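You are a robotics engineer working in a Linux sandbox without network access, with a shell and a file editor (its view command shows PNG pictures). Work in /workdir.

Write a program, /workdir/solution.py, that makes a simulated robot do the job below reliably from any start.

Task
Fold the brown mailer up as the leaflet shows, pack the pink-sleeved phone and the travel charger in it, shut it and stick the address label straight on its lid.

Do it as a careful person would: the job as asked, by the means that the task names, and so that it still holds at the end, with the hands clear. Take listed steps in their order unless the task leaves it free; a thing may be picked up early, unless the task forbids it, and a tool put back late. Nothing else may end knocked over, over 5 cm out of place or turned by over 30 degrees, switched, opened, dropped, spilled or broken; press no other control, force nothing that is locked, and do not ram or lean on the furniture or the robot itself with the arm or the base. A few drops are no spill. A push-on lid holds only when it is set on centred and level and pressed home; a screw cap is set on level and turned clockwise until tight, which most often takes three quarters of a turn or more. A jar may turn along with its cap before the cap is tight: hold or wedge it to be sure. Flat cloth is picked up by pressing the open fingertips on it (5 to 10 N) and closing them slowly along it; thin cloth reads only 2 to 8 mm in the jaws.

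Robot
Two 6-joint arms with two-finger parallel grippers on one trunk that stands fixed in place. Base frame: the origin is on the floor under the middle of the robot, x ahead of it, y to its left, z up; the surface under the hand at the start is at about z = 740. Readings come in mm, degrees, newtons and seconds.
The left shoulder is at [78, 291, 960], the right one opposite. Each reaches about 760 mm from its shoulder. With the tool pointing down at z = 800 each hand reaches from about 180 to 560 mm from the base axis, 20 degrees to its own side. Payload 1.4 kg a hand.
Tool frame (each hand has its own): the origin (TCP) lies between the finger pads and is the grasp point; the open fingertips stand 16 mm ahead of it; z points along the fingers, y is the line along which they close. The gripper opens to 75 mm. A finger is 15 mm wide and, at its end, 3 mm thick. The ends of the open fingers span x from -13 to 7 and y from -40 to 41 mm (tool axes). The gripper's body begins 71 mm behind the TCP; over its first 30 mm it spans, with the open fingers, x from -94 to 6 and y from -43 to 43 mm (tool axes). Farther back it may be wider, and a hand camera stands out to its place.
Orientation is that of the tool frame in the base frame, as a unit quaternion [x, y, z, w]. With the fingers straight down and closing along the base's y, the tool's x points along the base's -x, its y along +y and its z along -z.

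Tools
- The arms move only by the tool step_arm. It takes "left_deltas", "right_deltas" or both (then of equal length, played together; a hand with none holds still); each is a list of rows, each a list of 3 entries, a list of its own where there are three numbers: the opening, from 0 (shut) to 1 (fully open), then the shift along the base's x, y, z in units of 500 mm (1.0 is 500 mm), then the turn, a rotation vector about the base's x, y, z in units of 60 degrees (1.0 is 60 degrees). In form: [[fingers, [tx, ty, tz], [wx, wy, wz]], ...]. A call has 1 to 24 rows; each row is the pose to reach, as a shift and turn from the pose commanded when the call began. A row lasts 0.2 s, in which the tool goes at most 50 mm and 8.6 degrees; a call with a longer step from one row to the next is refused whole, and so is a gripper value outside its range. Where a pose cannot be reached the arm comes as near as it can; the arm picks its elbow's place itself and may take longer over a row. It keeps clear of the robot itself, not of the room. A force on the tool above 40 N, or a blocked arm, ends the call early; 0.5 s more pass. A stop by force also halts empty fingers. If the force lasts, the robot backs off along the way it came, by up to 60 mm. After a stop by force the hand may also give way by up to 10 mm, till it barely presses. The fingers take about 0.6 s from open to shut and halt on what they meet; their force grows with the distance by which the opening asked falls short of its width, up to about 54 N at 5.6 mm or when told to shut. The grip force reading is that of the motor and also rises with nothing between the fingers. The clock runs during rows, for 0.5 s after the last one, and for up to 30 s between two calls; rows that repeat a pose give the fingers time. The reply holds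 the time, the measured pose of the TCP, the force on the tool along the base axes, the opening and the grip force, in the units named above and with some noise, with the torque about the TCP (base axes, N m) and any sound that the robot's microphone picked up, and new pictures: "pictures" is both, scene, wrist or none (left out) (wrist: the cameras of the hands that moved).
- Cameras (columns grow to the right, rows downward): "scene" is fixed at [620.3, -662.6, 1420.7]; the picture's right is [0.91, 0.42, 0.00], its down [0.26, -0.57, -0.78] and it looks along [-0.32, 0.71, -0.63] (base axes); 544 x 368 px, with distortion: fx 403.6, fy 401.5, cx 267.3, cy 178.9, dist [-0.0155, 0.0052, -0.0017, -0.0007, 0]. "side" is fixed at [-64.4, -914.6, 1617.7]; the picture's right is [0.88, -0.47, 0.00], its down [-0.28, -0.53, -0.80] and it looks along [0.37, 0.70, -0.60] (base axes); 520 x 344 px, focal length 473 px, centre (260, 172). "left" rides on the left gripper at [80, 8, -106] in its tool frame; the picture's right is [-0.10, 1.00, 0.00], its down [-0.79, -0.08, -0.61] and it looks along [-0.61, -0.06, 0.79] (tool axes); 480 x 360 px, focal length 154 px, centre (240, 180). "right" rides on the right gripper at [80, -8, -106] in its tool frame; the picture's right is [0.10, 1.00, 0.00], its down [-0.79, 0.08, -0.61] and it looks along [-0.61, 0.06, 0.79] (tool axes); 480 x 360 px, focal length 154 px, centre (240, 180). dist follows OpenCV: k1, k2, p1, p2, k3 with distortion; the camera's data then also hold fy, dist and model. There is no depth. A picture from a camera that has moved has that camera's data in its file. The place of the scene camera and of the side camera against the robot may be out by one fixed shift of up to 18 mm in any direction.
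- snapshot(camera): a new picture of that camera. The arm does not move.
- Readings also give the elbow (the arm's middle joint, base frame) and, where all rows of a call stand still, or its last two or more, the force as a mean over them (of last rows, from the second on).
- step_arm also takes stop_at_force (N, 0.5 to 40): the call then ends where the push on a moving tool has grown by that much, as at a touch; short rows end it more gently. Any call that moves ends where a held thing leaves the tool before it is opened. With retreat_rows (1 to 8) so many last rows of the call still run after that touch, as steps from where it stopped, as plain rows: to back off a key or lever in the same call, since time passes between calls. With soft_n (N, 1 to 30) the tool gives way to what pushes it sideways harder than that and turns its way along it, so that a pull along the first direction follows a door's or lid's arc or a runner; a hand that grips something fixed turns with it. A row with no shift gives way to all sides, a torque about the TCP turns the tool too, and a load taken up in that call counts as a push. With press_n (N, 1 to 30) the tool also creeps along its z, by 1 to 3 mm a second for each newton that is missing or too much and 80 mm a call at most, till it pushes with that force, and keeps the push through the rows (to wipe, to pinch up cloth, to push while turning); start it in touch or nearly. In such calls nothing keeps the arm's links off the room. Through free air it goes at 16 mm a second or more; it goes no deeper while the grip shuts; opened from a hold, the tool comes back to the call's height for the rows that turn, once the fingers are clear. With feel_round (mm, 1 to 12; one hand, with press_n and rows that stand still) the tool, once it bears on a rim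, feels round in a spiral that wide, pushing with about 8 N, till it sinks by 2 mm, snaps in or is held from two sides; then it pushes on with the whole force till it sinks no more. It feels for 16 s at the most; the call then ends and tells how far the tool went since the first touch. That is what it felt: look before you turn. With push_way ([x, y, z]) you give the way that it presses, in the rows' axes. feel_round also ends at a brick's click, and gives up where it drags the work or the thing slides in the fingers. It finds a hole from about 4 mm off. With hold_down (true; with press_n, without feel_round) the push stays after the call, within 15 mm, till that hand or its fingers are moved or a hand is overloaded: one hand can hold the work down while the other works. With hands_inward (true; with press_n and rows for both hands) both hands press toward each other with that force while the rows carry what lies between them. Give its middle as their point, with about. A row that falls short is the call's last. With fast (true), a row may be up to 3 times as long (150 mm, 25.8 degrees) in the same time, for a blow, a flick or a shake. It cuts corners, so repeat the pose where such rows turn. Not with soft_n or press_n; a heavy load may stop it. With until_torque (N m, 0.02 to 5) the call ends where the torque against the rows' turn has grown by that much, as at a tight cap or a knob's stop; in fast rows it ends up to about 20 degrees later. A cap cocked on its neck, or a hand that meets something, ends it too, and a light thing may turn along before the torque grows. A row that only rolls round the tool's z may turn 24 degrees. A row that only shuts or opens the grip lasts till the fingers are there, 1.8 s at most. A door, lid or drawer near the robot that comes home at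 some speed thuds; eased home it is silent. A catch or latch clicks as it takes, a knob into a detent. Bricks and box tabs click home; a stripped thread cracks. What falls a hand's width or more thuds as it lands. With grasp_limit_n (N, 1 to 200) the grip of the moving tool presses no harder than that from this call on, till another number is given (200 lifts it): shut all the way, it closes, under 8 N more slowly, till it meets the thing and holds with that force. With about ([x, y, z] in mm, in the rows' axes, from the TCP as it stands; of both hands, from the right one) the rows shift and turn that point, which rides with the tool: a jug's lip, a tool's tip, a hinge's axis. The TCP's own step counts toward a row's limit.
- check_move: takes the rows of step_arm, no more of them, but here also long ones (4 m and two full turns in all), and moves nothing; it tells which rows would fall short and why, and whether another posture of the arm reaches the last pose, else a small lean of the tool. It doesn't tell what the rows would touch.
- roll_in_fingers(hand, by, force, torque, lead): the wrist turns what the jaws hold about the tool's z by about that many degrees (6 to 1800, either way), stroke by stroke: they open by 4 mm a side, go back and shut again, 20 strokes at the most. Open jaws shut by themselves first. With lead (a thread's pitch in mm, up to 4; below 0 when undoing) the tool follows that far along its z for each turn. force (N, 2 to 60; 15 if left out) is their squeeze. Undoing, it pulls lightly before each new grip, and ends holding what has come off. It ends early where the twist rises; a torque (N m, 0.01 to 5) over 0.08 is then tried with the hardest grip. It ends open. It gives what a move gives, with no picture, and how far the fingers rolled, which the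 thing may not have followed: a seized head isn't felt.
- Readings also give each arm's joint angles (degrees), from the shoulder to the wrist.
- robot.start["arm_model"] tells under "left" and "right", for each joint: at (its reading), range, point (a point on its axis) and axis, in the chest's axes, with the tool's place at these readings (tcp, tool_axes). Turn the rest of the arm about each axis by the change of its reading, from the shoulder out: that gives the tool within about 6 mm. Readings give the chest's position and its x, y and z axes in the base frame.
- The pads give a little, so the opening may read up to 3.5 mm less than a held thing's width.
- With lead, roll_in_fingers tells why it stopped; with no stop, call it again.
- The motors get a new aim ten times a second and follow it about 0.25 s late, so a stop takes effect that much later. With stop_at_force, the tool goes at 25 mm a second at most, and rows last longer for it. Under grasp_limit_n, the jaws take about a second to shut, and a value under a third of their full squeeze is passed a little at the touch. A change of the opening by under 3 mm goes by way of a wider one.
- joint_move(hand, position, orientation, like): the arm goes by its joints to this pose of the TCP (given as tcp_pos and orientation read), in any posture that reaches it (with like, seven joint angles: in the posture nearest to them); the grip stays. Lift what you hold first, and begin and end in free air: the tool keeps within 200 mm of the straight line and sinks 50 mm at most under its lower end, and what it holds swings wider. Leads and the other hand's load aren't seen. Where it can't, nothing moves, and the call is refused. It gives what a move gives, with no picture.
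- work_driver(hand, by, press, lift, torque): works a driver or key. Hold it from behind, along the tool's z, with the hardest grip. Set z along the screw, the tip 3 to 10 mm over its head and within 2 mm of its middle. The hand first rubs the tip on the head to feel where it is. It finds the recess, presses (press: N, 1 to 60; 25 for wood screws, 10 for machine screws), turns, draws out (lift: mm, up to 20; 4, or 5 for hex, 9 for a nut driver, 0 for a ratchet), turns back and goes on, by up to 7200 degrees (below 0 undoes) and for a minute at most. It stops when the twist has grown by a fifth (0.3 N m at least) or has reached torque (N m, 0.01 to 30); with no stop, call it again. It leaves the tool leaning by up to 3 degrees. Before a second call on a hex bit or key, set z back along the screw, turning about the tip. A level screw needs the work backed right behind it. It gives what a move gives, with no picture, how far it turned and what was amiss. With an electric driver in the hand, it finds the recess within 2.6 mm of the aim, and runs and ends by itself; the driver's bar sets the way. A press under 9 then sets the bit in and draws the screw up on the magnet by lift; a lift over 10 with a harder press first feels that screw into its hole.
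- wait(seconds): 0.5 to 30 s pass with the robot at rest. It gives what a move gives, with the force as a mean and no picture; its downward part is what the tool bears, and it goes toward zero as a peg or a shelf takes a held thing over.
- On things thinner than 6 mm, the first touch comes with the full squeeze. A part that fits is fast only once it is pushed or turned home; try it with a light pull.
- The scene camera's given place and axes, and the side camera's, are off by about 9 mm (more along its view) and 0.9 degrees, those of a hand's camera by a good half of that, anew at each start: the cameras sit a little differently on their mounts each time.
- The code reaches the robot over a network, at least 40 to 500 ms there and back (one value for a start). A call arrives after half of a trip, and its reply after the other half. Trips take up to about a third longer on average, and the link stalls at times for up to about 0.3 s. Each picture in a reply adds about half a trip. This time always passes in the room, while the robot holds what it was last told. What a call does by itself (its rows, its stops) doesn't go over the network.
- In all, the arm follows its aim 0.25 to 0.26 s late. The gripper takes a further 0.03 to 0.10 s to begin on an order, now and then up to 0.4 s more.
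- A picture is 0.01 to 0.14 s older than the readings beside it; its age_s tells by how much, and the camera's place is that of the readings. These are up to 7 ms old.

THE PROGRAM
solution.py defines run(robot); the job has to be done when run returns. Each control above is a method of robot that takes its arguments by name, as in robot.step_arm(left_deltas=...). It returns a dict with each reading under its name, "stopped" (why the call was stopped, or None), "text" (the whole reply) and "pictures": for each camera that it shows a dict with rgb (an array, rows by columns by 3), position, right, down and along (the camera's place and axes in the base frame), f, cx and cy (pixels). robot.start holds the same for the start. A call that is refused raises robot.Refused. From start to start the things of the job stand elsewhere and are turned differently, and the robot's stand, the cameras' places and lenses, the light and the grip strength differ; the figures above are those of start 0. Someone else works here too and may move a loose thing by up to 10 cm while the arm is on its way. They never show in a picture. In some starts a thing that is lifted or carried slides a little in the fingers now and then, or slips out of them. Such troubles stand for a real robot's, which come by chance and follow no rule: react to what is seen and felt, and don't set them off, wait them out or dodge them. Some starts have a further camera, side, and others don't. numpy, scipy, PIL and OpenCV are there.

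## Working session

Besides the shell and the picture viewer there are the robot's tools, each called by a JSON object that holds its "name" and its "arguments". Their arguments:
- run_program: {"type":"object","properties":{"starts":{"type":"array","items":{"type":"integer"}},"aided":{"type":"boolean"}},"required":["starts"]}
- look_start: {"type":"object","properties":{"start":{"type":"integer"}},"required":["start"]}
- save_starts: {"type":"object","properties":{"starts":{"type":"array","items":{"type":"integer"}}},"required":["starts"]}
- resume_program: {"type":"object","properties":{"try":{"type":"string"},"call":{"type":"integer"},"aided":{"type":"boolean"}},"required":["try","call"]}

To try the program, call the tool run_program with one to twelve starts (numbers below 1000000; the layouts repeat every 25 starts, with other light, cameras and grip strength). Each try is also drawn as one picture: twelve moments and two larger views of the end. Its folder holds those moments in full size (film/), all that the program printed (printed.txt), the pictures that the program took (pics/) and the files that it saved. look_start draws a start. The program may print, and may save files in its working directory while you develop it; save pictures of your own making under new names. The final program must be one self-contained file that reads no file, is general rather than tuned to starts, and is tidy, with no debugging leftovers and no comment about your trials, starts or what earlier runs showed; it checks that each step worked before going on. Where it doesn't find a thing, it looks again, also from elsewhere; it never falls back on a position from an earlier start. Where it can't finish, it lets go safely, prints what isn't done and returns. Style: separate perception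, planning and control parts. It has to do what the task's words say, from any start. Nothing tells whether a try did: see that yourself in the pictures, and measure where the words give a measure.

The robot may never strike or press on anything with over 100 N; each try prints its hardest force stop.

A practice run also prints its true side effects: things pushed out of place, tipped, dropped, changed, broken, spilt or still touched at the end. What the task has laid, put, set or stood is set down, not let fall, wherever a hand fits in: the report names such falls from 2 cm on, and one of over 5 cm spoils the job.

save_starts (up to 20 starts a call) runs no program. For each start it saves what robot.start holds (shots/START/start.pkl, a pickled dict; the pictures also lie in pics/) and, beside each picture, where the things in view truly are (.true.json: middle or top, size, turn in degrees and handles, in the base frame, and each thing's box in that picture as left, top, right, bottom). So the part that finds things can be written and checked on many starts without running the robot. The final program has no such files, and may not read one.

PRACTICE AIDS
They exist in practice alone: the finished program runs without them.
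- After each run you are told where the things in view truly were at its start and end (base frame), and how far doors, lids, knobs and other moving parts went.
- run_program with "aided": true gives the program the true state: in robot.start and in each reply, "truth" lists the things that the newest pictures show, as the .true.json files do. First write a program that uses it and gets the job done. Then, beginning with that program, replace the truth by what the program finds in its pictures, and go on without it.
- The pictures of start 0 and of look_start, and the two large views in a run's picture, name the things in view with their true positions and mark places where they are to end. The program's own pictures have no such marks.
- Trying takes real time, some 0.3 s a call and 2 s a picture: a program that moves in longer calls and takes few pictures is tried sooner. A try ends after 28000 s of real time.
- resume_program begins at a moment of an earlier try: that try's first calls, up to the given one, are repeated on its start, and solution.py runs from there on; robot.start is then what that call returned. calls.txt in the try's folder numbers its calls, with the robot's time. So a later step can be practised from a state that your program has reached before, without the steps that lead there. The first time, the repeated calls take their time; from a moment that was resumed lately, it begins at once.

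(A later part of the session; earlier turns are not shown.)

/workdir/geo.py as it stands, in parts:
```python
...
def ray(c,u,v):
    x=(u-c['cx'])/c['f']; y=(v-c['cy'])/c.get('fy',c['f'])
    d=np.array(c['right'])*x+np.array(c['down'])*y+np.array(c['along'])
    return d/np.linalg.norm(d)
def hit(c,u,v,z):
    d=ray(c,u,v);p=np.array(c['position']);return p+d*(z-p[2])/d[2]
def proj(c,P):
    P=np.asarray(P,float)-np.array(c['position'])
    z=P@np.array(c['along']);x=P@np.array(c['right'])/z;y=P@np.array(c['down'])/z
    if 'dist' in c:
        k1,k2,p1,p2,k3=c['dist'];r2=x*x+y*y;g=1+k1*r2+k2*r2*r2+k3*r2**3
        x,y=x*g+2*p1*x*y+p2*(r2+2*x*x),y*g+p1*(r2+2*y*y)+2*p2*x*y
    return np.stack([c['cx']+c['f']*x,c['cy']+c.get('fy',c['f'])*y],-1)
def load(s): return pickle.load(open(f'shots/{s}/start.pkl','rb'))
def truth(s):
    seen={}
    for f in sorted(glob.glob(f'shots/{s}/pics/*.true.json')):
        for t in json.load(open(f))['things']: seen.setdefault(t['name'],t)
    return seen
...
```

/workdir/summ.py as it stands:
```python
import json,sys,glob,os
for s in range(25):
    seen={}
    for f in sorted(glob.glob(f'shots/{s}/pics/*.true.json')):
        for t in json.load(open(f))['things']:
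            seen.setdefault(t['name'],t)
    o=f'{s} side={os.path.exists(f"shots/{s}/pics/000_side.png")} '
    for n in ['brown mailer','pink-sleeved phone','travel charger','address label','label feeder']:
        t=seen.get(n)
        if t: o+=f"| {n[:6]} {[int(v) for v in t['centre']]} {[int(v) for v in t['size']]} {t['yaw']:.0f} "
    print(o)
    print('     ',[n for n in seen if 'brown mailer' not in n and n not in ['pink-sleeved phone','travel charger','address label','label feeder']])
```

{"name": "run_program", "arguments": {"starts": [0]}}

```text
start 0: the program ran to its end; ended at 20 s after 15 calls; force stops 0; side effects: none; picture: runs/004_start0/film.png
truly, at the start (base frame, mm): brown mailer middle [465.0, 80.0, 741.0], turned 96.0 degrees; pink-sleeved phone middle [312.0, 358.0, 748.0], turned 101.0 degrees; brown mailer inside top [461.0, 80.0, 743.0], turned 96.0 degrees; travel charger middle [215.0, 243.0, 749.0], turned 48.0 degrees; address label middle [313.0, -327.0, 815.0], turned -85.0 degrees; brown mailer left lid wing middle [308.0, -46.0, 741.0], turned to 0.0 degrees (shut 90.0, open 0.0); brown mailer tuck flap middle [217.0, 53.0, 741.0], turned to -0.0 degrees (shut 90.0, open 0.0); brown mailer lid middle [297.0, 62.0, 741.0], turned to -0.0 degrees (shut 90.0, open 0.0); brown mailer left back ear middle [395.0, -48.0, 741.0], turned to 0.0 degrees (shut 90.0, open 0.0); brown mailer back wall middle [380.0, 71.0, 741.0], turned to -0.0 degrees (shut 90.0, open 0.0); brown mailer right lid wing middle [284.0, 170.0, 741.0], turned to 0.0 degrees (shut 90.0, open 0.0); brown mailer right back ear middle [369.0, 190.0, 741.0], turned to 0.0 degrees (shut 90.0, open 0.0); brown mailer left outer wall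 middle [479.0, -46.0, 741.0], turned to -0.0 degrees (shut 90.0, open 0.0); brown mailer left wall top middle [483.0, -79.0, 741.0], turned to 0.0 degrees (shut 90.0, open 0.0); brown mailer left inner wall middle [486.0, -110.0, 741.0], turned to 0.0 degrees (shut 90.0, open 0.0); brown mailer right outer wall middle [452.0, 207.0, 741.0], turned to -0.0 degrees (shut 90.0, open 0.0)
truly, at the end (base frame, mm): brown mailer middle [465.0, 80.0, 741.0], turned 96.0 degrees; pink-sleeved phone middle [312.0, 358.0, 748.0], turned 101.0 degrees; brown mailer inside top [461.0, 80.0, 743.0], turned 96.0 degrees; travel charger middle [215.0, 243.0, 749.0], turned 48.0 degrees; address label middle [313.0, -327.0, 815.0], turned -85.0 degrees; label feeder middle [356.0, -323.0, 777.0], turned -85.0 degrees; brown mailer right back ear middle [369.0, 190.0, 741.0], turned to 0.0 degrees (shut 90.0, open 0.0); brown mailer right outer wall middle [452.0, 207.0, 741.0], turned to -0.0 degrees (shut 90.0, open 0.0); brown mailer right wall top middle [448.0, 239.0, 741.0], turned to 0.0 degrees (shut 90.0, open 0.0); brown mailer right inner wall middle [445.0, 271.0, 741.0], turned to 0.0 degrees (shut 90.0, open 0.0); brown mailer back wall middle [380.0, 71.0, 741.0], turned to -0.0 degrees (shut 90.0, open 0.0); brown mailer right lid wing middle [284.0, 170.0, 741.0], turned to 0.0 degrees (shut 90.0, open 0.0); brown mailer right front ear middle [536.0, 209.0, 741.0], turned to -0.0 degrees (shut 90.0, open 0.0); brown mailer lid middle [297.0, 62.0, 741.0], turned to -0.0 degrees (shut 90.0, open 0.0); brown mailer front wall middle [550.0, 90.0, 741.0], turned to 0.0 degrees (shut 90.0, open 0.0); brown mailer tuck flap middle [217.0, 53.0, 741.0], turned to -0.0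 degrees (shut 90.0, open 0.0)
truly, parts that move: brown mailer left lid wing turns from 90 (shut) to 0 (open) degrees: 0 at the start, 0 to 0 on the way, 0 at the end; brown mailer tuck flap turns from 90 (shut) to 0 (open) degrees: -0 at the start, -0 to -0 on the way, -0 at the end; brown mailer lid turns from 90 (shut) to 0 (open) degrees: -0 at the start, -0 to -0 on the way, -0 at the end; brown mailer left back ear turns from 90 (shut) to 0 (open) degrees: 0 at the start, 0 to 0 on the way, 0 at the end; brown mailer back wall turns from 90 (shut) to 0 (open) degrees: -0 at the start, -0 to -0 on the way, -0 at the end; brown mailer right lid wing turns from 90 (shut) to 0 (open) degrees: 0 at the start, 0 to 0 on the way, 0 at the end; brown mailer right back ear turns from 90 (shut) to 0 (open) degrees: 0 at the start, 0 to 0 on the way, 0 at the end; brown mailer left outer wall turns from 90 (shut) to 0 (open) degrees: -0 at the start, -0 to -0 on the way, -0 at the end
[299.8, -302.0, 997.6] []
[617.7, 298.6, 1038.8] []
[757.7, 336.2, 1032.7] []
[780.6, 339.6, 1014.1] []
[780.5, 290.8, 1008.6] []
[779.5, 241.9, 1015.5] []
[770.3, 190.1, 1001.1] []
[760.5, 141.2, 1012.4] []
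[742.2, 93.2, 984.5] []
[741.0, 89.5, 936.4] []
[750.5, 189.1, 924.9] []
[750.0, 287.0, 925.4] []
[749.5, 339.5, 925.7] []
[623.5, 299.3, 1000.7] []
[403.1, 175.3, 999.8] ['left hand out of reach, approached as far as the arm can: row 8 (row 8: joint 4 at its end (1 is at the shoulder); short by 4.0 mm and 1.0 degrees)']
```

```bash
cd /workdir; cat > sr.py <<'E'
import cv2,numpy as np,glob
fs=sorted(glob.glob('runs/004_start0/pics/0*_left.png'))[1:]+sorted(glob.glob('runs/003_start0/pics/0*_left.png'))[1:]
ims=[cv2.imread(f) for f in fs]
cv2.imwrite('v/a.png',np.vstack([np.hstack([i[::-1,::-1] for i in ims[k:k+4]]) for k in (0,4,8)]))
E
python3 sr.py
```

```text
(no output)
```

View /workdir/v/a.png

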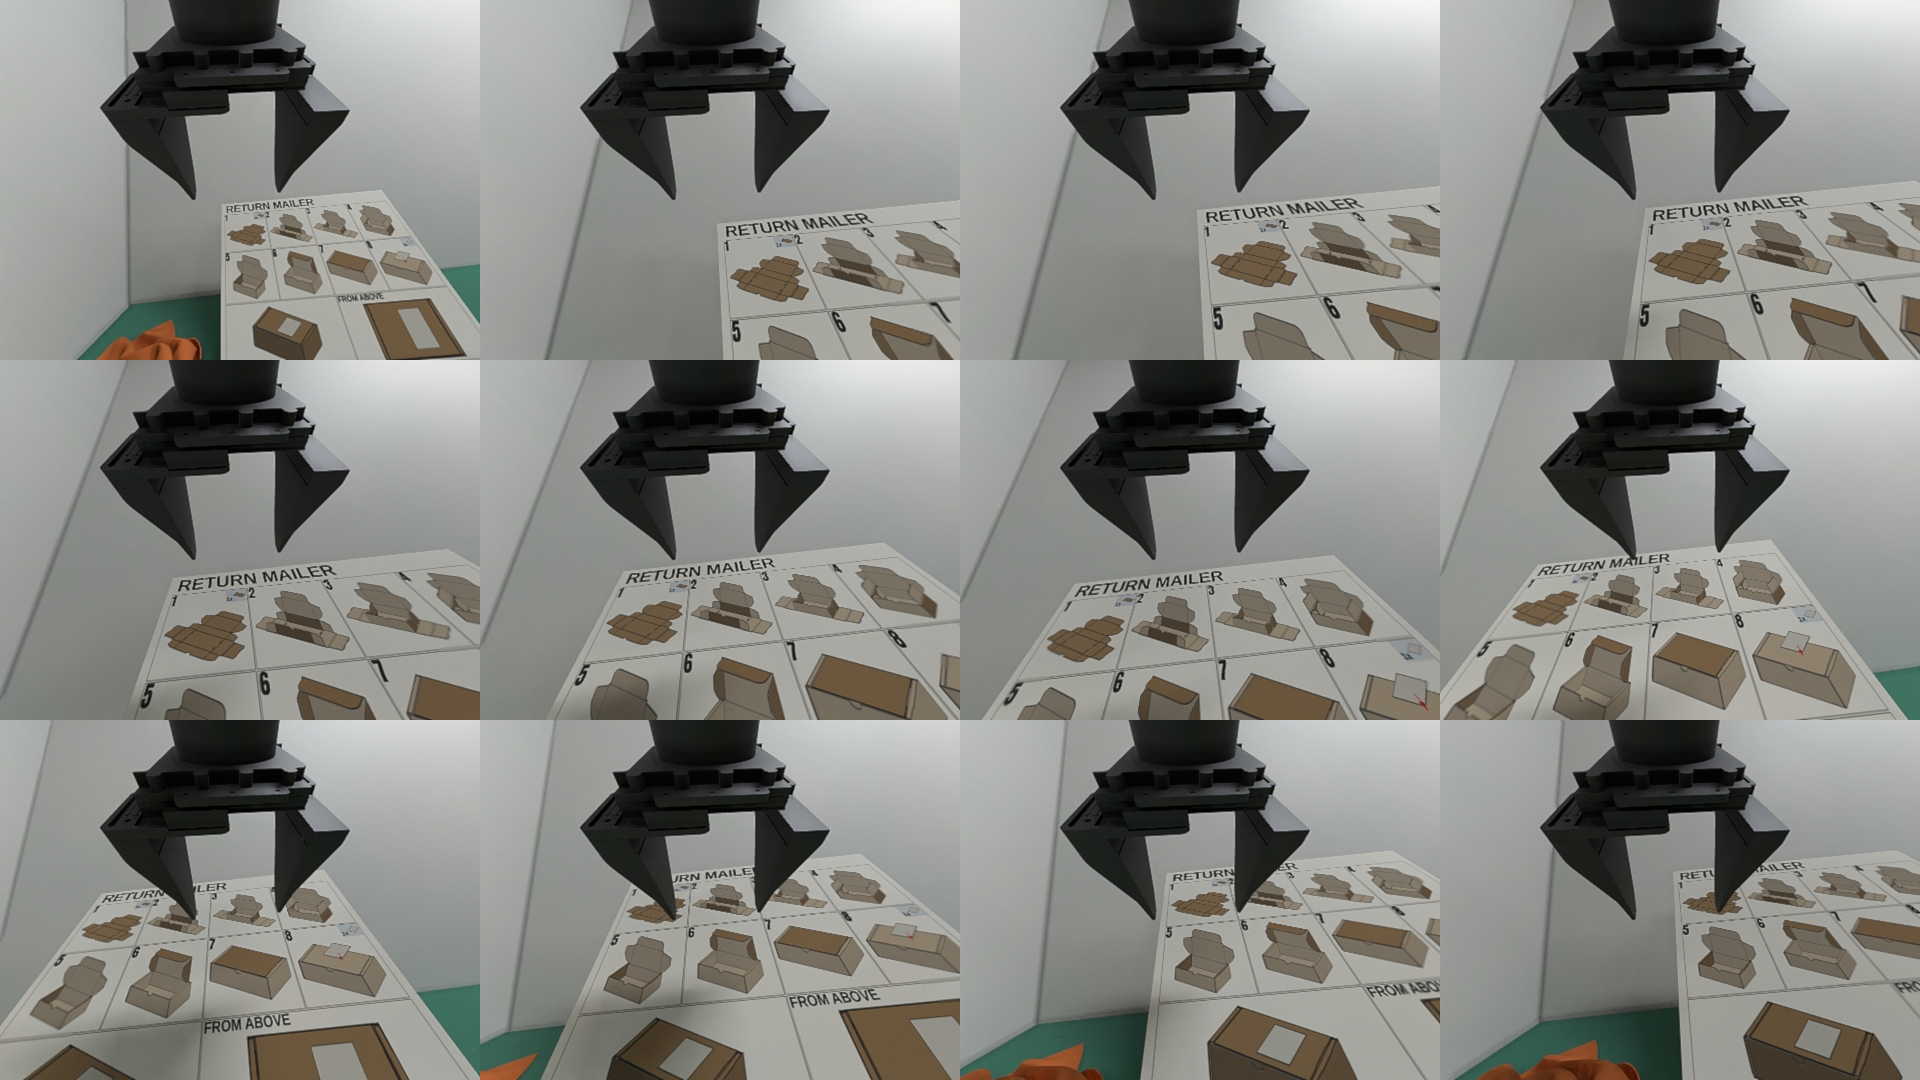

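```bash
cd /workdir; cat > sr.py <<'E'
import cv2,numpy as np,glob
fs=sorted(glob.glob('runs/004_start0/pics/0*_left.png'))[1:]+sorted(glob.glob('runs/003_start0/pics/0*_left.png'))[1:]
ims=[cv2.imread(f) for f in fs]
# reference: run 3 pic 002 (corners)
ref=cv2.imread('runs/003_start0/pics/002_left.png')
src=np.float32([[560,388],[242,417],[128,142],[571,108]])/2
W,H=1800,1400
dst=np.float32([[0,0],[W,0],[W,H],[0,H]])
H0=cv2.getPerspectiveTransform(src,dst)
sift=cv2.SIFT_create(contrastThreshold=0.01)
R=cv2.warpPerspective(ref,H0,(W,H),flags=cv2.INTER_CUBIC)
acc=np.zeros((H,W,3));wt=np.zeros((H,W))+1e-9
def add(im,Hm):
    global acc,wt
    m=((im.max(2)>45)&~((im.max(2)<75)&(im.max(2).astype(int)-im.min(2)<12))).astype(np.uint8)
    big=cv2.morphologyEx(1-m,cv2.MORPH_OPEN,np.ones((5,5)));m=1-cv2.dilate(big,np.ones((9,9)))
    w=cv2.warpPerspective(m.astype(np.float32),Hm,(W,H))
    Hi=np.linalg.inv(Hm);X,Y=np.meshgrid(np.arange(W),np.arange(H));d=Hi[2,0]*X+Hi[2,1]*Y+Hi[2,2]
    sc=np.abs(np.linalg.det(Hi)/d**3)
    w=w*(sc*30)**5
    I=cv2.warpPerspective(im,Hm,(W,H),flags=cv2.INTER_CUBIC)
    acc+=I*w[...,None];wt+=w
import json
from geo import *
# plane from reference via triangulation-free ECC
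cur=R
for f,im in zip(fs,ims):
    best=None
    k1,d1=sift.detectAndCompute(cv2.resize(cur,None,fx=.33,fy=.33,interpolation=cv2.INTER_AREA),None)
    c=json.load(open(f.replace('png','json')));c0=json.load(open('runs/003_start0/pics/002_left.json'))
    # initial guess through approximate plane
    n=np.array([-.82,0,.57]);p0=np.array([765,170,740.])
    P=[]
    for u,v in src:
        d=ray(c0,u,v);p=np.array(c0['position']);P.append(p+d*((p0-p)@n)/(d@n))
    Hm=cv2.getPerspectiveTransform(proj(c,np.array(P)).astype(np.float32),dst)
    for it in range(2):
        I=cv2.warpPerspective(im,Hm,(W,H),flags=cv2.INTER_CUBIC)
        k2,d2=sift.detectAndCompute(cv2.resize(I,None,fx=.33,fy=.33,interpolation=cv2.INTER_AREA),None)
        ms=[a for a,b in cv2.BFMatcher().knnMatch(d2,d1,k=2) if a.distance<.8*b.distance]
        if len(ms)<10: break
        A,inl=cv2.findHomography(np.float32([k2[a.queryIdx].pt for a in ms])/.33,np.float32([k1[a.trainIdx].pt for a in ms])/.33,cv2.RANSAC,6)
        if A is None or inl.sum()<12: break
        Hm=A@Hm
    else:
        print(f,inl.sum());add(im,Hm)
        cur=np.where(wt[...,None]>1e-7,acc/wt[...,None],R).astype(np.uint8)
cv2.imwrite('v/leaflet.png',np.clip(cur*1.4,0,255).astype(np.uint8))
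E
python3 sr.py
```

```text
runs/004_start0/pics/002_left.png 367
runs/004_start0/pics/003_left.png 116
runs/004_start0/pics/005_left.png 361
runs/004_start0/pics/006_left.png 382
runs/004_start0/pics/007_left.png 363
runs/004_start0/pics/008_left.png 356
runs/004_start0/pics/009_left.png 342
runs/004_start0/pics/010_left.png 316
runs/004_start0/pics/012_left.png 245
runs/004_start0/pics/013_left.png 284
runs/004_start0/pics/014_left.png 225
runs/004_start0/pics/015_left.png 180
runs/004_start0/pics/016_left.png 193
runs/003_start0/pics/002_left.png 151
runs/003_start0/pics/003_left.png 187
runs/003_start0/pics/005_left.png 190
runs/003_start0/pics/006_left.png 185
runs/003_start0/pics/007_left.png 123
runs/003_start0/pics/008_left.png 108
runs/003_start0/pics/010_left.png 92
runs/003_start0/pics/011_left.png 74
```

View /workdir/v/leaflet.png

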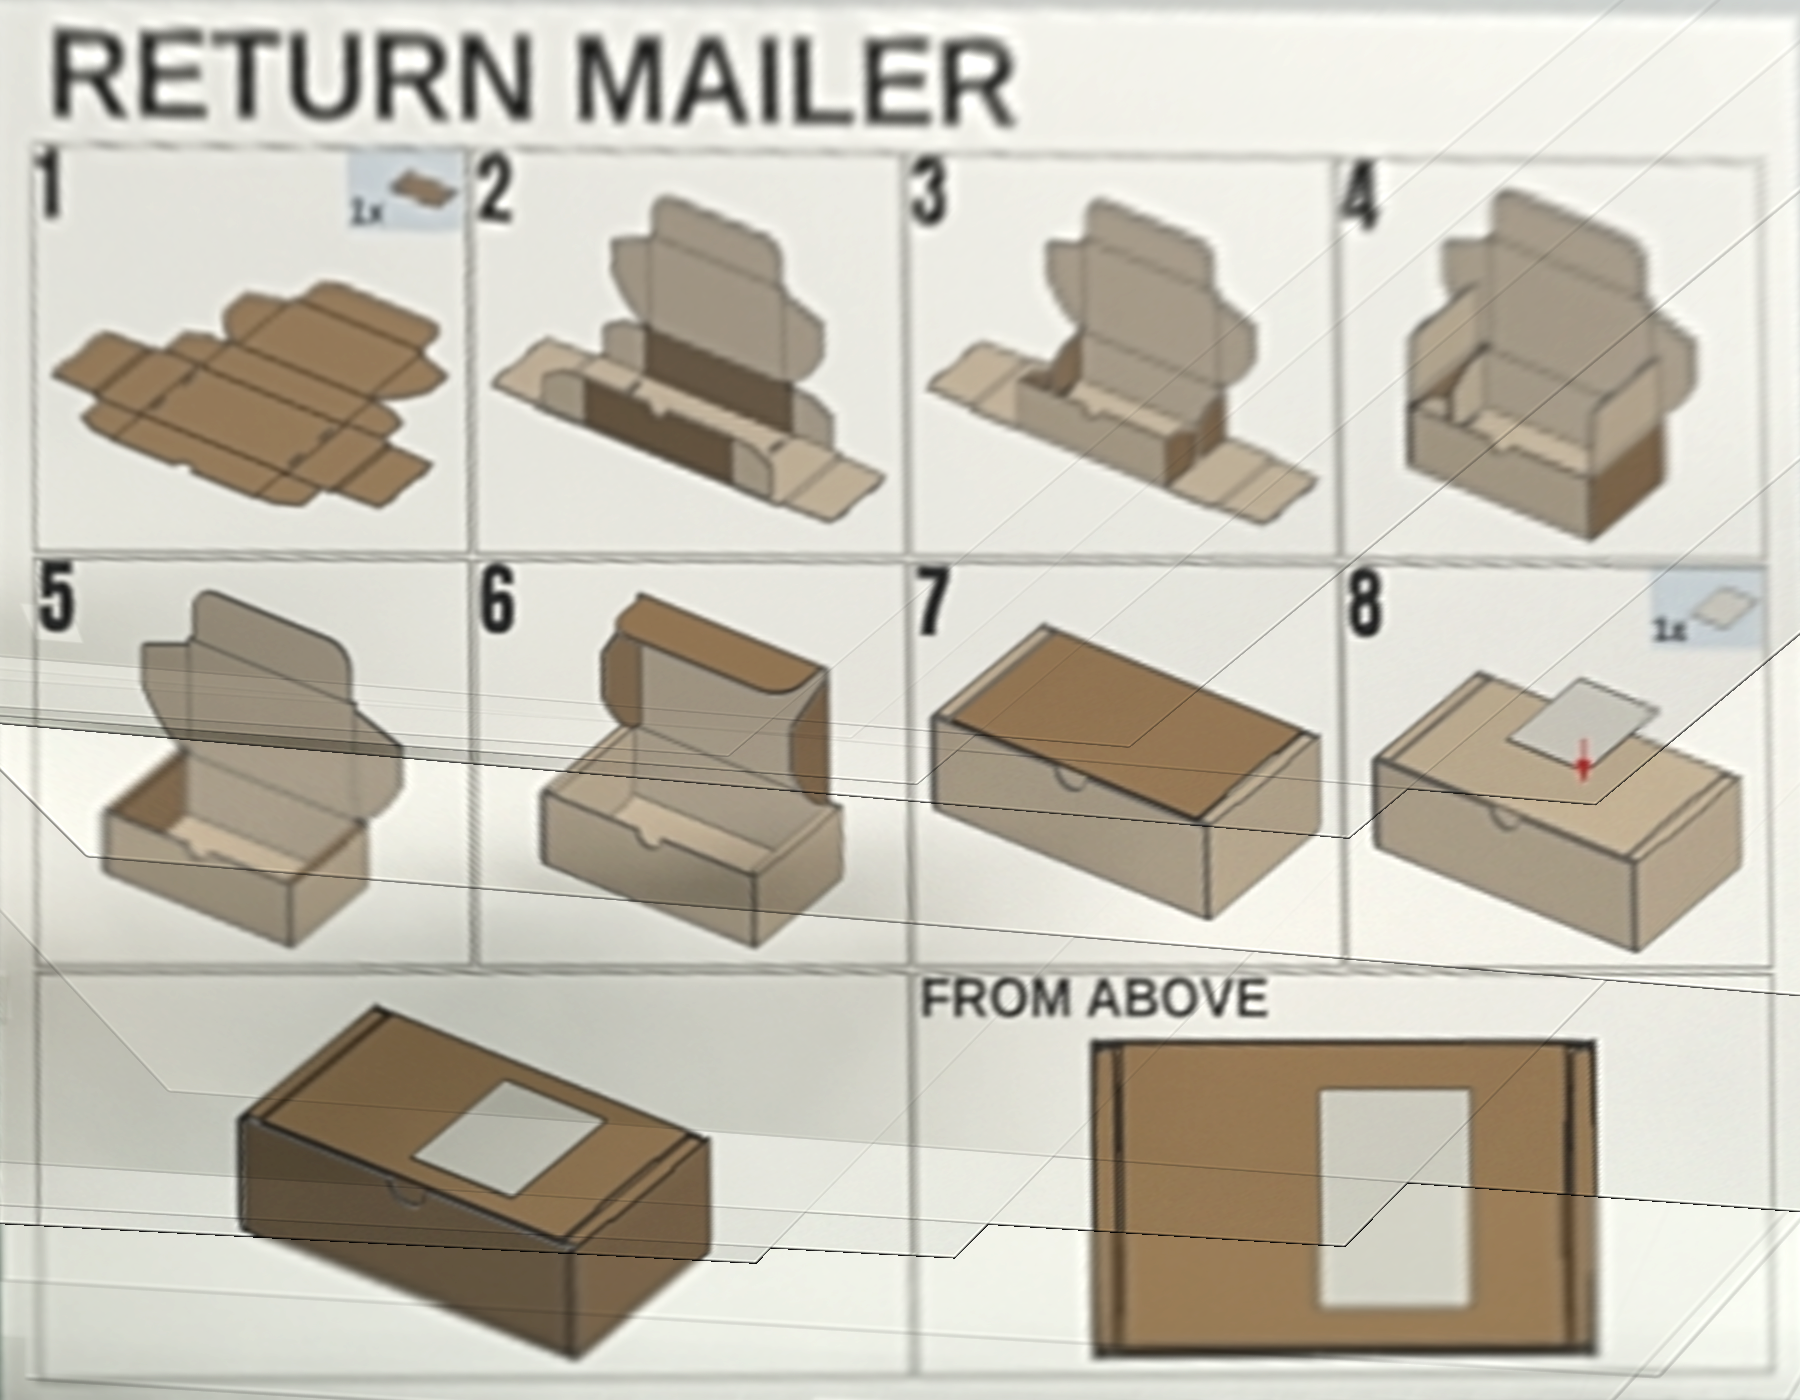

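```bash
cd /workdir
mkdir -p src; cat > src/ctl0.py <<'E'
import pickle, time
import numpy as np, cv2
from scipy.spatial.transform import Rotation as Rot
np.set_printoptions(precision=1,suppress=True,linewidth=200)
DOWN=np.diag([-1.,1.,-1.])
def rot(axis,deg):
    a={'x':(1,0,0),'y':(0,1,0),'z':(0,0,1)}[axis] if isinstance(axis,str) else np.array(axis)/np.linalg.norm(axis)
    return Rot.from_rotvec(np.array(a)*deg,degrees=True).as_matrix()
def rv(R): return Rot.from_matrix(R).as_rotvec(degrees=True)
def frame(z,y):
    z=np.array(z,float);z/=np.linalg.norm(z);y=np.array(y,float);y=y-z*(y@z);y/=np.linalg.norm(y)
    return np.column_stack([np.cross(y,z),y,z])
class Rig:
    def __init__(s,robot):
        s.r=robot;s.o=robot.start;s.log=[]
        s.cmd={h:[np.array(s.o[h+'_tcp_pos']),Rot.from_quat(s.o[h+'_orientation']).as_matrix(),float(np.clip(s.o[h+'_finger_gap']/75,0,1))] for h in('left','right')}
        s.truth={}
        s.note(s.o,'start')
    def note(s,o,tag):
        if 'left_tcp_pos' in o: s.o=o
        for t in (o.get('truth') or {}).get('things',[]) if isinstance(o.get('truth'),dict) else (o.get('truth') or []): s.truth[t['name']]=t
        s.log.append(dict(tag=tag,o=o,cmd={h:[np.copy(v) for v in c] for h,c in s.cmd.items()}))
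    def save(s):
        pickle.dump(s.log,open('log.pkl','wb'))
    def pose(s,h): return np.array(s.o[h+'_tcp_pos']),Rot.from_quat(s.o[h+'_orientation']).as_matrix()
    def go(s,left=None,right=None,step=30,turn=7.5,tag='',quiet=False,**kw):
        """each: list of (p,R,g) way points, equal count"""
        w={h:(v if isinstance(v,list) else [v]) for h,v in(('left',left),('right',right)) if v is not None}
        cur={h:list(s.cmd[h]) for h in w};rows={h:[] for h in w}
        for k in range(len(next(iter(w.values())))):
            n=1;tg={}
            for h in w:
                p,R,g=w[h][k];p0,R0,g0=cur[h]
                tg[h]=[p0 if p is None else np.array(p,float),R0 if R is None else R,g0 if g is None else g]
                n=max(n,int(np.ceil(np.linalg.norm(tg[h][0]-p0)/step)),int(np.ceil(np.linalg.norm(rv(tg[h][1]@R0.T))/turn)))
            for h in w:
                p0,R0,g0=cur[h];p,R,g=tg[h];r=rv(R@R0.T)
                for i in range(1,n+1): rows[h].append([p0+(p-p0)*i/n,Rot.from_rotvec(r*i/n,degrees=True).as_matrix()@R0,g])
                cur[h]=tg[h]
        N=len(next(iter(rows.values())));pics=kw.pop('pictures',None);a=0
        while a<N:
            b=min(N,a+22)
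            arg={h+'_deltas':[[float(g),[float(v) for v in (p-s.cmd[h][0])/500],[float(v) for v in rv(R@s.cmd[h][1].T)/60]] for p,R,g in rows[h][a:b]] for h in w}
            if pics and b==N: arg['pictures']=pics
            o=s.r.step_arm(**arg,**kw)
            for h in w: s.cmd[h]=list(rows[h][b-1])
            s.note(o,tag);a=b
            extra=[l for l in o['text'].split('\n') if l and not l.startswith(('t:','left_','right_','chest','left joints','right joints','truth'))]
            if o['stopped'] or any('reach' in l for l in extra):
                print('!!',tag,o['stopped'],extra)
                for h in w: s.cmd[h][:2]=s.pose(h)
                break
            if extra: print('  ',tag,extra)
        if not quiet:
            print(tag,'t=%.0f'%o['t'],*[f"{h[0]} {s.pose(h)[0]} err{s.pose(h)[0]-s.cmd[h][0]} r{rv(s.pose(h)[1]@s.cmd[h][1].T)} F{np.array(o[h+'_force'])} g{o[h+'_finger_gap']}" for h in w])
        return o
    def snap(s,cam,tag=''):
        o=s.r.snapshot(camera=cam);s.note(o,tag);return o
    def angles(s):
        sh=lambda n:''.join(w[0] for w in n.split()[2:]) if n!='brown mailer lid' else 'lid'
        b=s.truth.get('brown mailer',{})
        print('   box',b.get('centre'),b.get('yaw'),b.get('tilt'),{sh(n):t['now'] for n,t in s.truth.items() if 'now' in t and abs(t['now'])>0.5})
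E
cat > src/e1.py <<'E'
def run(robot):
    G=Rig(robot)
    print(type(robot.start.get('truth')))
    Rr=rot('z',90)@rot('y',-52)@DOWN   # right camera looks along +y
    G.go(right=([380,-130,960],rot('z',60)@DOWN,1))
    G.go(left=([380,150,900],DOWN,1))
    G.go(right=([380,20,1020],Rr,1),tag='a')
    for g in (1,0):
      for yaw in (0,-90,60):
        G.go(left=([380,170,900],rot('z',yaw)@DOWN,g),tag=f'{yaw}')
        G.snap('right',f'{yaw} {g}')
      G.snap('left')
    G.save()
E
cat src/ctl0.py src/e1.py > solution.py
```

```text
(no output)
```

{"name": "run_program", "arguments": {"starts": [2], "aided": true}}

```text
start 2: the program ran to its end; ended at 32 s after 17 calls; force stops 0; side effects: none; picture: runs/005_start2/film.png
truly, at the start (base frame, mm): brown mailer middle [395.0, -31.0, 741.0], turned -90.0 degrees; pink-sleeved phone middle [289.0, 353.0, 748.0], turned 93.0 degrees; brown mailer inside top [399.0, -31.0, 743.0], turned -90.0 degrees; travel charger middle [466.0, 368.0, 749.0], turned -29.0 degrees; address label middle [326.0, -352.0, 815.0], turned -87.0 degrees; brown mailer front wall middle [310.0, -31.0, 741.0], turned to 0.0 degrees (shut 90.0, open 0.0); brown mailer right front ear middle [311.0, -151.0, 741.0], turned to -0.0 degrees (shut 90.0, open 0.0); brown mailer right outer wall middle [396.0, -159.0, 741.0], turned to -0.0 degrees (shut 90.0, open 0.0); brown mailer right wall top middle [396.0, -191.0, 741.0], turned to 0.0 degrees (shut 90.0, open 0.0); brown mailer left front ear middle [311.0, 88.0, 741.0], turned to -0.0 degrees (shut 90.0, open 0.0); brown mailer right inner wall middle [396.0, -223.0, 741.0], turned to 0.0 degrees (shut 90.0, open 0.0); brown mailer back wall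 middle [481.0, -31.0, 741.0], turned to -0.0 degrees (shut 90.0, open 0.0); brown mailer left inner wall middle [395.0, 161.0, 741.0], turned to 0.0 degrees (shut 90.0, open 0.0); brown mailer right back ear middle [480.0, -151.0, 741.0], turned to 0.0 degrees (shut 90.0, open 0.0); brown mailer left wall top middle [395.0, 129.0, 741.0], turned to 0.0 degrees (shut 90.0, open 0.0); brown mailer left outer wall middle [395.0, 96.0, 741.0], turned to -0.0 degrees (shut 90.0, open 0.0)
truly, at the end (base frame, mm): brown mailer middle [395.0, -31.0, 741.0], turned -90.0 degrees; pink-sleeved phone middle [289.0, 353.0, 748.0], turned 93.0 degrees; brown mailer inside top [399.0, -31.0, 743.0], turned -90.0 degrees; travel charger middle [466.0, 368.0, 749.0], turned -29.0 degrees; address label middle [326.0, -352.0, 815.0], turned -87.0 degrees; brown mailer left inner wall middle [395.0, 161.0, 741.0], turned to 0.0 degrees (shut 90.0, open 0.0); brown mailer left wall top middle [395.0, 129.0, 741.0], turned to 0.0 degrees (shut 90.0, open 0.0); brown mailer left outer wall middle [395.0, 96.0, 741.0], turned to -0.0 degrees (shut 90.0, open 0.0); brown mailer left front ear middle [311.0, 88.0, 741.0], turned to -0.0 degrees (shut 90.0, open 0.0); brown mailer left back ear middle [479.0, 89.0, 741.0], turned to 0.0 degrees (shut 90.0, open 0.0); brown mailer left lid wing middle [565.0, 78.0, 741.0], turned to 0.0 degrees (shut 90.0, open 0.0); brown mailer front wall middle [310.0, -31.0, 741.0], turned to 0.0 degrees (shut 90.0, open 0.0); brown mailer back wall middle [481.0, -31.0, 741.0], turned to -0.0 degrees (shut 90.0, open 0.0); brown mailer lid middle [565.0, -31.0, 741.0], turned to -0.0 degrees (shut 90.0, open 0.0); brown mailer right outer wall middle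 [396.0, -159.0, 741.0], turned to -0.0 degrees (shut 90.0, open 0.0); brown mailer right front ear middle [311.0, -151.0, 741.0], turned to -0.0 degrees (shut 90.0, open 0.0)
truly, parts that move: brown mailer front wall turns from 90 (shut) to 0 (open) degrees: 0 at the start, 0 to 0 on the way, 0 at the end; brown mailer right front ear turns from 90 (shut) to 0 (open) degrees: -0 at the start, -0 to -0 on the way, -0 at the end; brown mailer right outer wall turns from 90 (shut) to 0 (open) degrees: -0 at the start, -0 to -0 on the way, -0 at the end; brown mailer right wall top turns from 90 (shut) to 0 (open) degrees: 0 at the start, 0 to 0 on the way, 0 at the end; brown mailer left front ear turns from 90 (shut) to 0 (open) degrees: -0 at the start, -0 to -0 on the way, -0 at the end; brown mailer right inner wall turns from 90 (shut) to 0 (open) degrees: 0 at the start, 0 to 0 on the way, 0 at the end; brown mailer back wall turns from 90 (shut) to 0 (open) degrees: -0 at the start, -0 to -0 on the way, -0 at the end; brown mailer left inner wall turns from 90 (shut) to 0 (open) degrees: 0 at the start, 0 to 0 on the way, 0 at the end
<class 'list'>
 t=3 r [ 378.8 -128.4  960.6] err[-1.2  1.6  0.6] r[ 0.1  0.1 -0.1] F[ 1.3  1.1 -1. ] g74.9
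 t=4 l [378.3 151.2 900.8] err[-1.7  1.2  0.8] r[-0.2  0.1  0. ] F[-1.8  0.8 -0.6] g75.0
a t=7 r [ 382.3   18.1 1019.4] err[ 2.3 -1.9 -0.6] r[-0.7  0.1 -0.6] F[2.9 0.2 0.2] g74.9
0 t=8 l [379.4 169.5 897.9] err[-0.6 -0.5 -2.1] r[ 0.1  0.5 -0.1] F[-1.1  0.5  0.2] g75.0
-90 t=12 l [380.4 170.8 898.9] err[ 0.4  0.8 -1.1] r[0.3 0.5 0.4] F[ 2.  -0.5  0.6] g75.0
60 t=17 l [379.9 169.6 898.7] err[-0.1 -0.4 -1.3] r[ 0.1  0.2 -0.6] F[ 1.7 -0.7 -0.7] g75.0
0 t=21 l [380.4 171.1 900.7] err[0.4 1.1 0.7] r[-0.  -0.3  0.6] F[0.4 0.1 0. ] g0.0
-90 t=25 l [381.6 170.2 899. ] err[ 1.6  0.2 -1. ] r[0.2 0.4 0.4] F[ 1.7 -0.7  0.1] g0.0
60 t=30 l [379.2 168.1 898.8] err[-0.8 -1.9 -1.2] r[ 0.1  0.2 -0.7] F[ 2.2 -0.8  0.4] g0.0
```

```bash
cd /workdir; ls runs/005_start2/ runs/005_start2/pics | head -40; python3 -c "
import cv2,numpy as np,glob
fs=sorted(glob.glob('runs/005_start2/pics/*.png'))[4:]
ims=[cv2.imread(f)[::-1,::-1] for f in fs]
ims=[(255*(i/255.)**0.55).astype(np.uint8) for i in ims]
cv2.imwrite('v/a.png',np.vstack([np.hstack(ims[k:k+4]) for k in (0,4)]))
"
```

```text
runs/005_start2/:
calls.txt
film
film.png
log.pkl
pics
printed.txt
solution.py

runs/005_start2/pics:
000_left.json
000_left.png
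000_right.json
000_right.png
000_scene.json
000_scene.png
000_side.json
000_side.png
006_right.json
006_right.png
008_right.json
008_right.png
011_right.json
011_right.png
013_left.json
013_left.png
015_right.json
015_right.png
018_right.json
018_right.png
021_right.json
021_right.png
022_left.json
022_left.png
```

View /workdir/v/a.png

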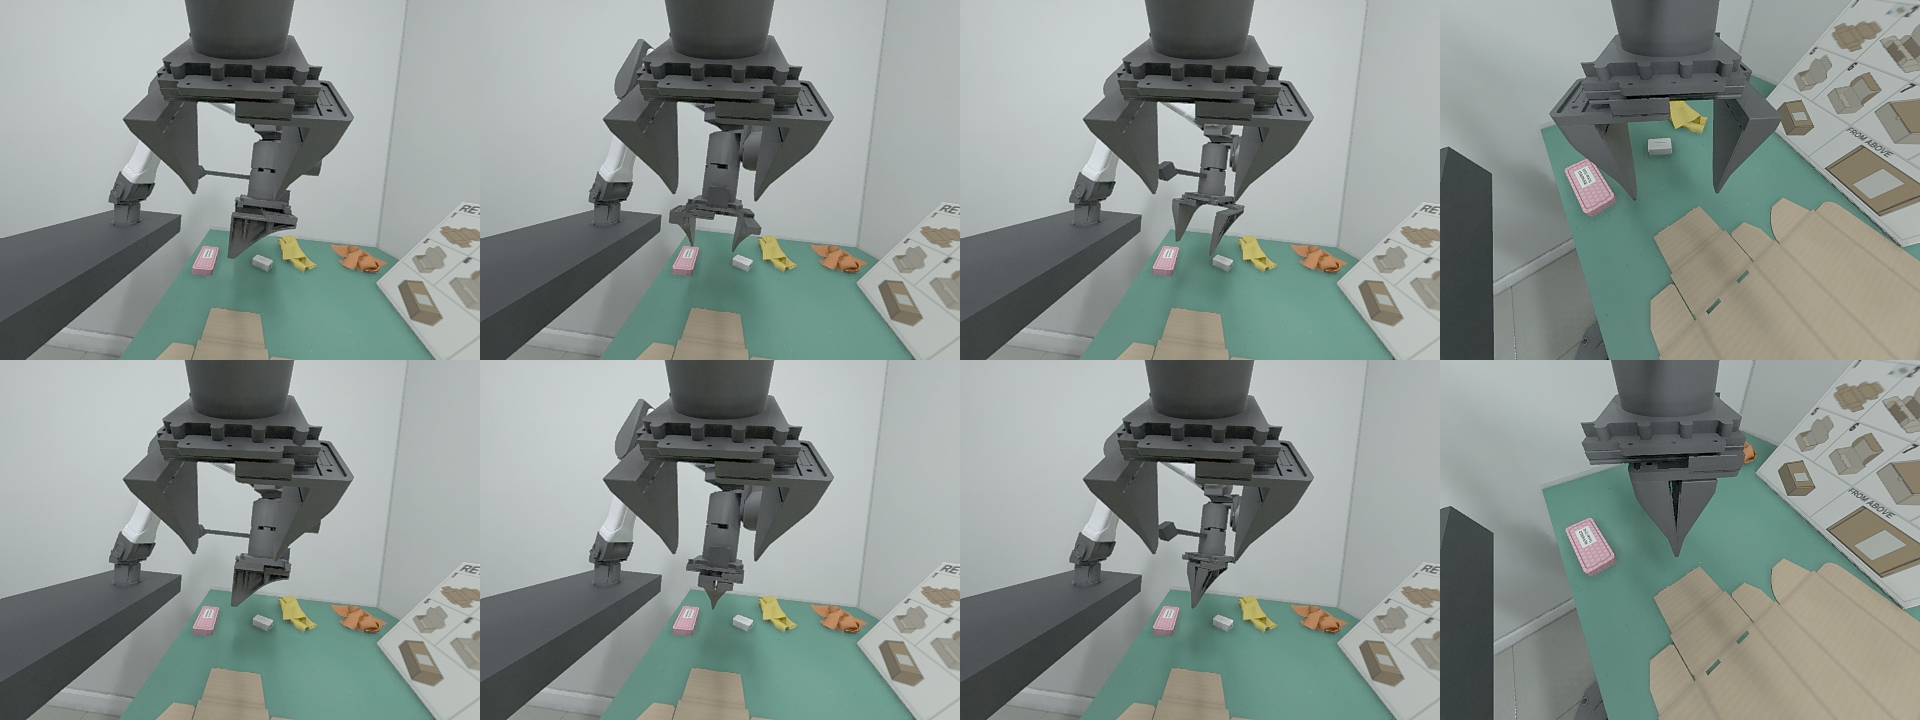

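```bash
cd /workdir; cat >> src/ctl0.py <<'E'
def ori(head,pitch=0,roll=0): return rot('z',head)@rot('y',-pitch)@rot('x',roll)@DOWN
def tip(p,R,g,off=(0,0,16)): return (np.array(p,float)-R@np.array(off,float),R,g)
class Box:
    def __init__(s,c,yaw):
        s.c=np.array([c[0],c[1],740.]);s.yaw=yaw;s.R=rot('z',yaw)
    def __call__(s,u,v,z): return s.c+s.R@np.array([u,v,z],float)
E
cat > src/e2.py <<'E'
def run(robot):
    G=Rig(robot);b=G.truth['brown mailer'];B=Box(b['centre'],b['yaw'])
    RL=ori(-45,20);RR=ori(0,0)
    G.go(right=tip(B(240,0,120),RR,0))
    G.go(left=tip(B(0,0,60),RL,0))
    G.go(left=tip(B(0,0,10),RL,0),right=tip(B(240,0,10),RR,0),tag='near')
    for z in (0,-10,-20):
        G.go(left=tip(B(0,0,z),RL,0),right=tip(B(240,0,z/4),RR,0),tag='press')
    for u in (230,220,210):
        G.go(right=tip(B(u,0,-4),RR,0),step=5,tag='push')
    G.snap('scene');G.angles()
    for u,z in ((208,5),(205,15),(200,30),(190,45),(170,60)):
        G.go(right=tip(B(u,0,z),RR,0),step=5,tag='lift')
        G.snap('scene');G.angles()
    G.snap('left');G.snap('right')
    G.go(right=tip(B(260,0,60),RR,0),tag='off');G.snap('scene');G.angles()
    G.save()
E
cat src/ctl0.py src/e2.py > solution.py
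```

```text
(no output)
```

{"name": "run_program", "arguments": {"starts": [2], "aided": true}}

```text
start 2: the program ran to its end; ended at 29 s after 24 calls; force stops 0; side effects: post box is still touched; post label feed is still touched; picture: runs/006_start2/film.png
truly, at the start (base frame, mm): brown mailer middle [395.0, -31.0, 741.0], turned -90.0 degrees; pink-sleeved phone middle [289.0, 353.0, 748.0], turned 93.0 degrees; brown mailer inside top [399.0, -31.0, 743.0], turned -90.0 degrees; travel charger middle [466.0, 368.0, 749.0], turned -29.0 degrees; address label middle [326.0, -352.0, 815.0], turned -87.0 degrees; brown mailer front wall middle [310.0, -31.0, 741.0], turned to 0.0 degrees (shut 90.0, open 0.0); brown mailer right front ear middle [311.0, -151.0, 741.0], turned to -0.0 degrees (shut 90.0, open 0.0); brown mailer right outer wall middle [396.0, -159.0, 741.0], turned to -0.0 degrees (shut 90.0, open 0.0); brown mailer right wall top middle [396.0, -191.0, 741.0], turned to 0.0 degrees (shut 90.0, open 0.0); brown mailer left front ear middle [311.0, 88.0, 741.0], turned to -0.0 degrees (shut 90.0, open 0.0); brown mailer right inner wall middle [396.0, -223.0, 741.0], turned to 0.0 degrees (shut 90.0, open 0.0); brown mailer back wall middle [481.0, -31.0, 741.0], turned to -0.0 degrees (shut 90.0, open 0.0); brown mailer left inner wall middle [395.0, 161.0, 741.0], turned to 0.0 degrees (shut 90.0, open 0.0); brown mailer right back ear middle [480.0, -151.0, 741.0], turned to 0.0 degrees (shut 90.0, open 0.0); brown mailer left wall top middle [395.0, 129.0, 741.0], turned to 0.0 degrees (shut 90.0, open 0.0); brown mailer left outer wall middle [395.0, 96.0, 741.0], turned to -0.0 degrees (shut 90.0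, open 0.0)
truly, at the end (base frame, mm): brown mailer middle [395.0, -31.0, 741.0], turned -90.0 degrees; pink-sleeved phone middle [289.0, 353.0, 748.0], turned 93.0 degrees; brown mailer inside top [399.0, -31.0, 743.0], turned -90.0 degrees; travel charger middle [466.0, 368.0, 749.0], turned -29.0 degrees; address label middle [326.0, -352.0, 815.0], turned -87.0 degrees; label feeder middle [369.0, -350.0, 777.0], turned -87.0 degrees; brown mailer front wall middle [310.0, -32.0, 741.0], turned to 0.0 degrees (shut 90.0, open 0.0); brown mailer back wall middle [481.0, -31.0, 741.0], turned to 0.0 degrees (shut 90.0, open 0.0); brown mailer right inner wall middle [396.0, -223.0, 742.0], turned to 0.4 degrees (shut 90.0, open 0.0); brown mailer right wall top middle [396.0, -191.0, 742.0], turned to 0.1 degrees (shut 90.0, open 0.0); brown mailer left outer wall middle [395.0, 96.0, 741.0], turned to 0.0 degrees (shut 90.0, open 0.0); brown mailer right outer wall middle [396.0, -159.0, 742.0], turned to 0.1 degrees (shut 90.0, open 0.0); brown mailer left front ear middle [311.0, 88.0, 742.0], turned to 0.0 degrees (shut 90.0, open 0.0); brown mailer left back ear middle [479.0, 89.0, 741.0], turned to 0.0 degrees (shut 90.0, open 0.0); brown mailer right front ear middle [312.0, -151.0, 742.0], turned to 0.0 degrees (shut 90.0, open 0.0); brown mailer left wall top middle [395.0, 129.0, 742.0], turned to -0.0 degrees (shut 90.0, open 0.0)
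truly, parts that move: brown mailer front wall turns from 90 (shut) to 0 (open) degrees: 0 at the start, 0 to 0 on the way, 0 at the end; brown mailer right front ear turns from 90 (shut) to 0 (open) degrees: -0 at the start, -0 to -0 on the way, 0 at the end; brown mailer right outer wall turns from 90 (shut) to 0 (open) degrees: -0 at the start, -0 to 3.1 on the way, 0.1 at the end; brown mailer right wall top turns from 90 (shut) to 0 (open) degrees: 0 at the start, 0 to 2.6 on the way, 0.1 at the end; brown mailer left front ear turns from 90 (shut) to 0 (open) degrees: -0 at the start, -0 to -0 on the way, 0 at the end; brown mailer right inner wall turns from 90 (shut) to 0 (open) degrees: 0 at the start, 0 to 2.4 on the way, 0.4 at the end; brown mailer back wall turns from 90 (shut) to 0 (open) degrees: -0 at the start, -0 to -0 on the way, 0 at the end; brown mailer left inner wall turns from 90 (shut) to 0 (open) degrees: 0 at the start, 0 to 0 on the way, 0 at the end
 t=3 r [ 393.1 -270.2  876.7] err[-1.9  0.8  0.7] r[-0.2  0.2  0. ] F[-0.3  0.4 -1.8] g0.0
 t=6 l [389.1 -24.3 816.4] err[-2.   2.8  1.4] r[0.2 0.3 0.6] F[-1.9  1.7 -0.2] g0.0
near t=7 l [393.3 -28.1 768.2] err[ 2.2 -1.   3.2] r[-0.1 -0.3  0.3] F[ 0.  -0.6  0.9] g0.0 r [ 396.5 -269.4  769.5] err[1.5 1.6 3.5] r[ 0.  -0.2 -0.1] F[-0.4  0.8  2.2] g0.0
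press t=8 l [392.7 -28.1 761.9] err[ 1.6 -1.   6.9] r[-0.1 -0.3  0.3] F[-0.2  0.7  3. ] g0.0 r [ 398.1 -267.3  764.9] err[3.1 3.7 8.9] r[ 0.5 -0.5 -0.3] F[-0.2  1.7  3.8] g0.0
press t=9 l [392.8 -28.  761.4] err[ 1.7 -0.9 16.4] r[-0.1 -0.3  0.3] F[-0.8  1.9  6.8] g0.0 r [ 398.6 -266.6  763. ] err[3.6 4.4 9.5] r[ 0.6 -0.5 -0.5] F[-0.4  3.1  4.8] g0.0
press t=10 l [392.9 -27.7 760.9] err[ 1.8 -0.6 25.9] r[-0.1 -0.3  0.3] F[-3.3  4.4 12.2] g0.0 r [ 398.8 -265.5  760.8] err[3.8 5.5 9.8] r[ 0.8 -0.5 -0.3] F[-1.9  0.3  1.2] g0.0
push t=12 r [ 396.6 -260.4  755.3] err[1.6 0.6 3.3] r[ 0.5 -0.1  0. ] F[ 0.2 -1.4  3.5] g0.0
push t=13 r [ 396.4 -258.   755.2] err[ 1.4 -7.   3.2] r[-1.1 -0.2  0. ] F[-1.1 -2.4  2. ] g0.0
push t=14 r [ 395.9 -249.3  755.2] err[ 0.9 -8.3  3.2] r[-1.9 -0.3  0.2] F[-1.  -1.9  2.3] g0.0
   box [395.0, -31.0, 741.0] -90.0 0 {}
lift t=16 r [ 395.5 -249.6  757.6] err[  0.5 -10.6  -3.4] r[-1.9  0.1  0.1] F[ 1.5 -3.3 -0.9] g0.0
   box [395.0, -31.0, 741.0] -90.0 0 {'row': 0.7}
lift t=18 r [ 395.6 -248.4  767.7] err[  0.6 -12.4  -3.3] r[-2.3  0.2  0.1] F[-1.1 -2.8 -0.8] g0.0
   box [395.0, -31.0, 741.0] -90.0 0 {'row': 3.1, 'rwt': 2.6, 'riw': 2.4}
lift t=21 r [ 394.3 -238.8  783.4] err[-0.7 -7.8 -2.6] r[-1.4  0.3  0.3] F[ 0.6  0.2 -0.6] g0.0
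   box [395.0, -31.0, 741.0] -90.0 0 {}
lift t=23 r [ 393.1 -225.6  797.6] err[-1.9 -4.6 -3.4] r[-0.8  0.5  0. ] F[ 0.1  0.5 -1.1] g0.0
   box [395.0, -31.0, 741.0] -90.0 0 {}
lift t=25 r [ 393.5 -205.   812.2] err[-1.5 -4.  -3.8] r[-0.8  0.3  0. ] F[ 2.1 -0.9 -1.5] g0.0
   box [395.0, -31.0, 741.0] -90.0 0 {}
off t=28 r [ 395.5 -285.4  814.4] err[ 0.5  5.6 -1.6] r[0.3 0.3 0.3] F[1.4 1.1 1.1] g0.0
   box [395.0, -31.0, 741.0] -90.0 0 {}
```

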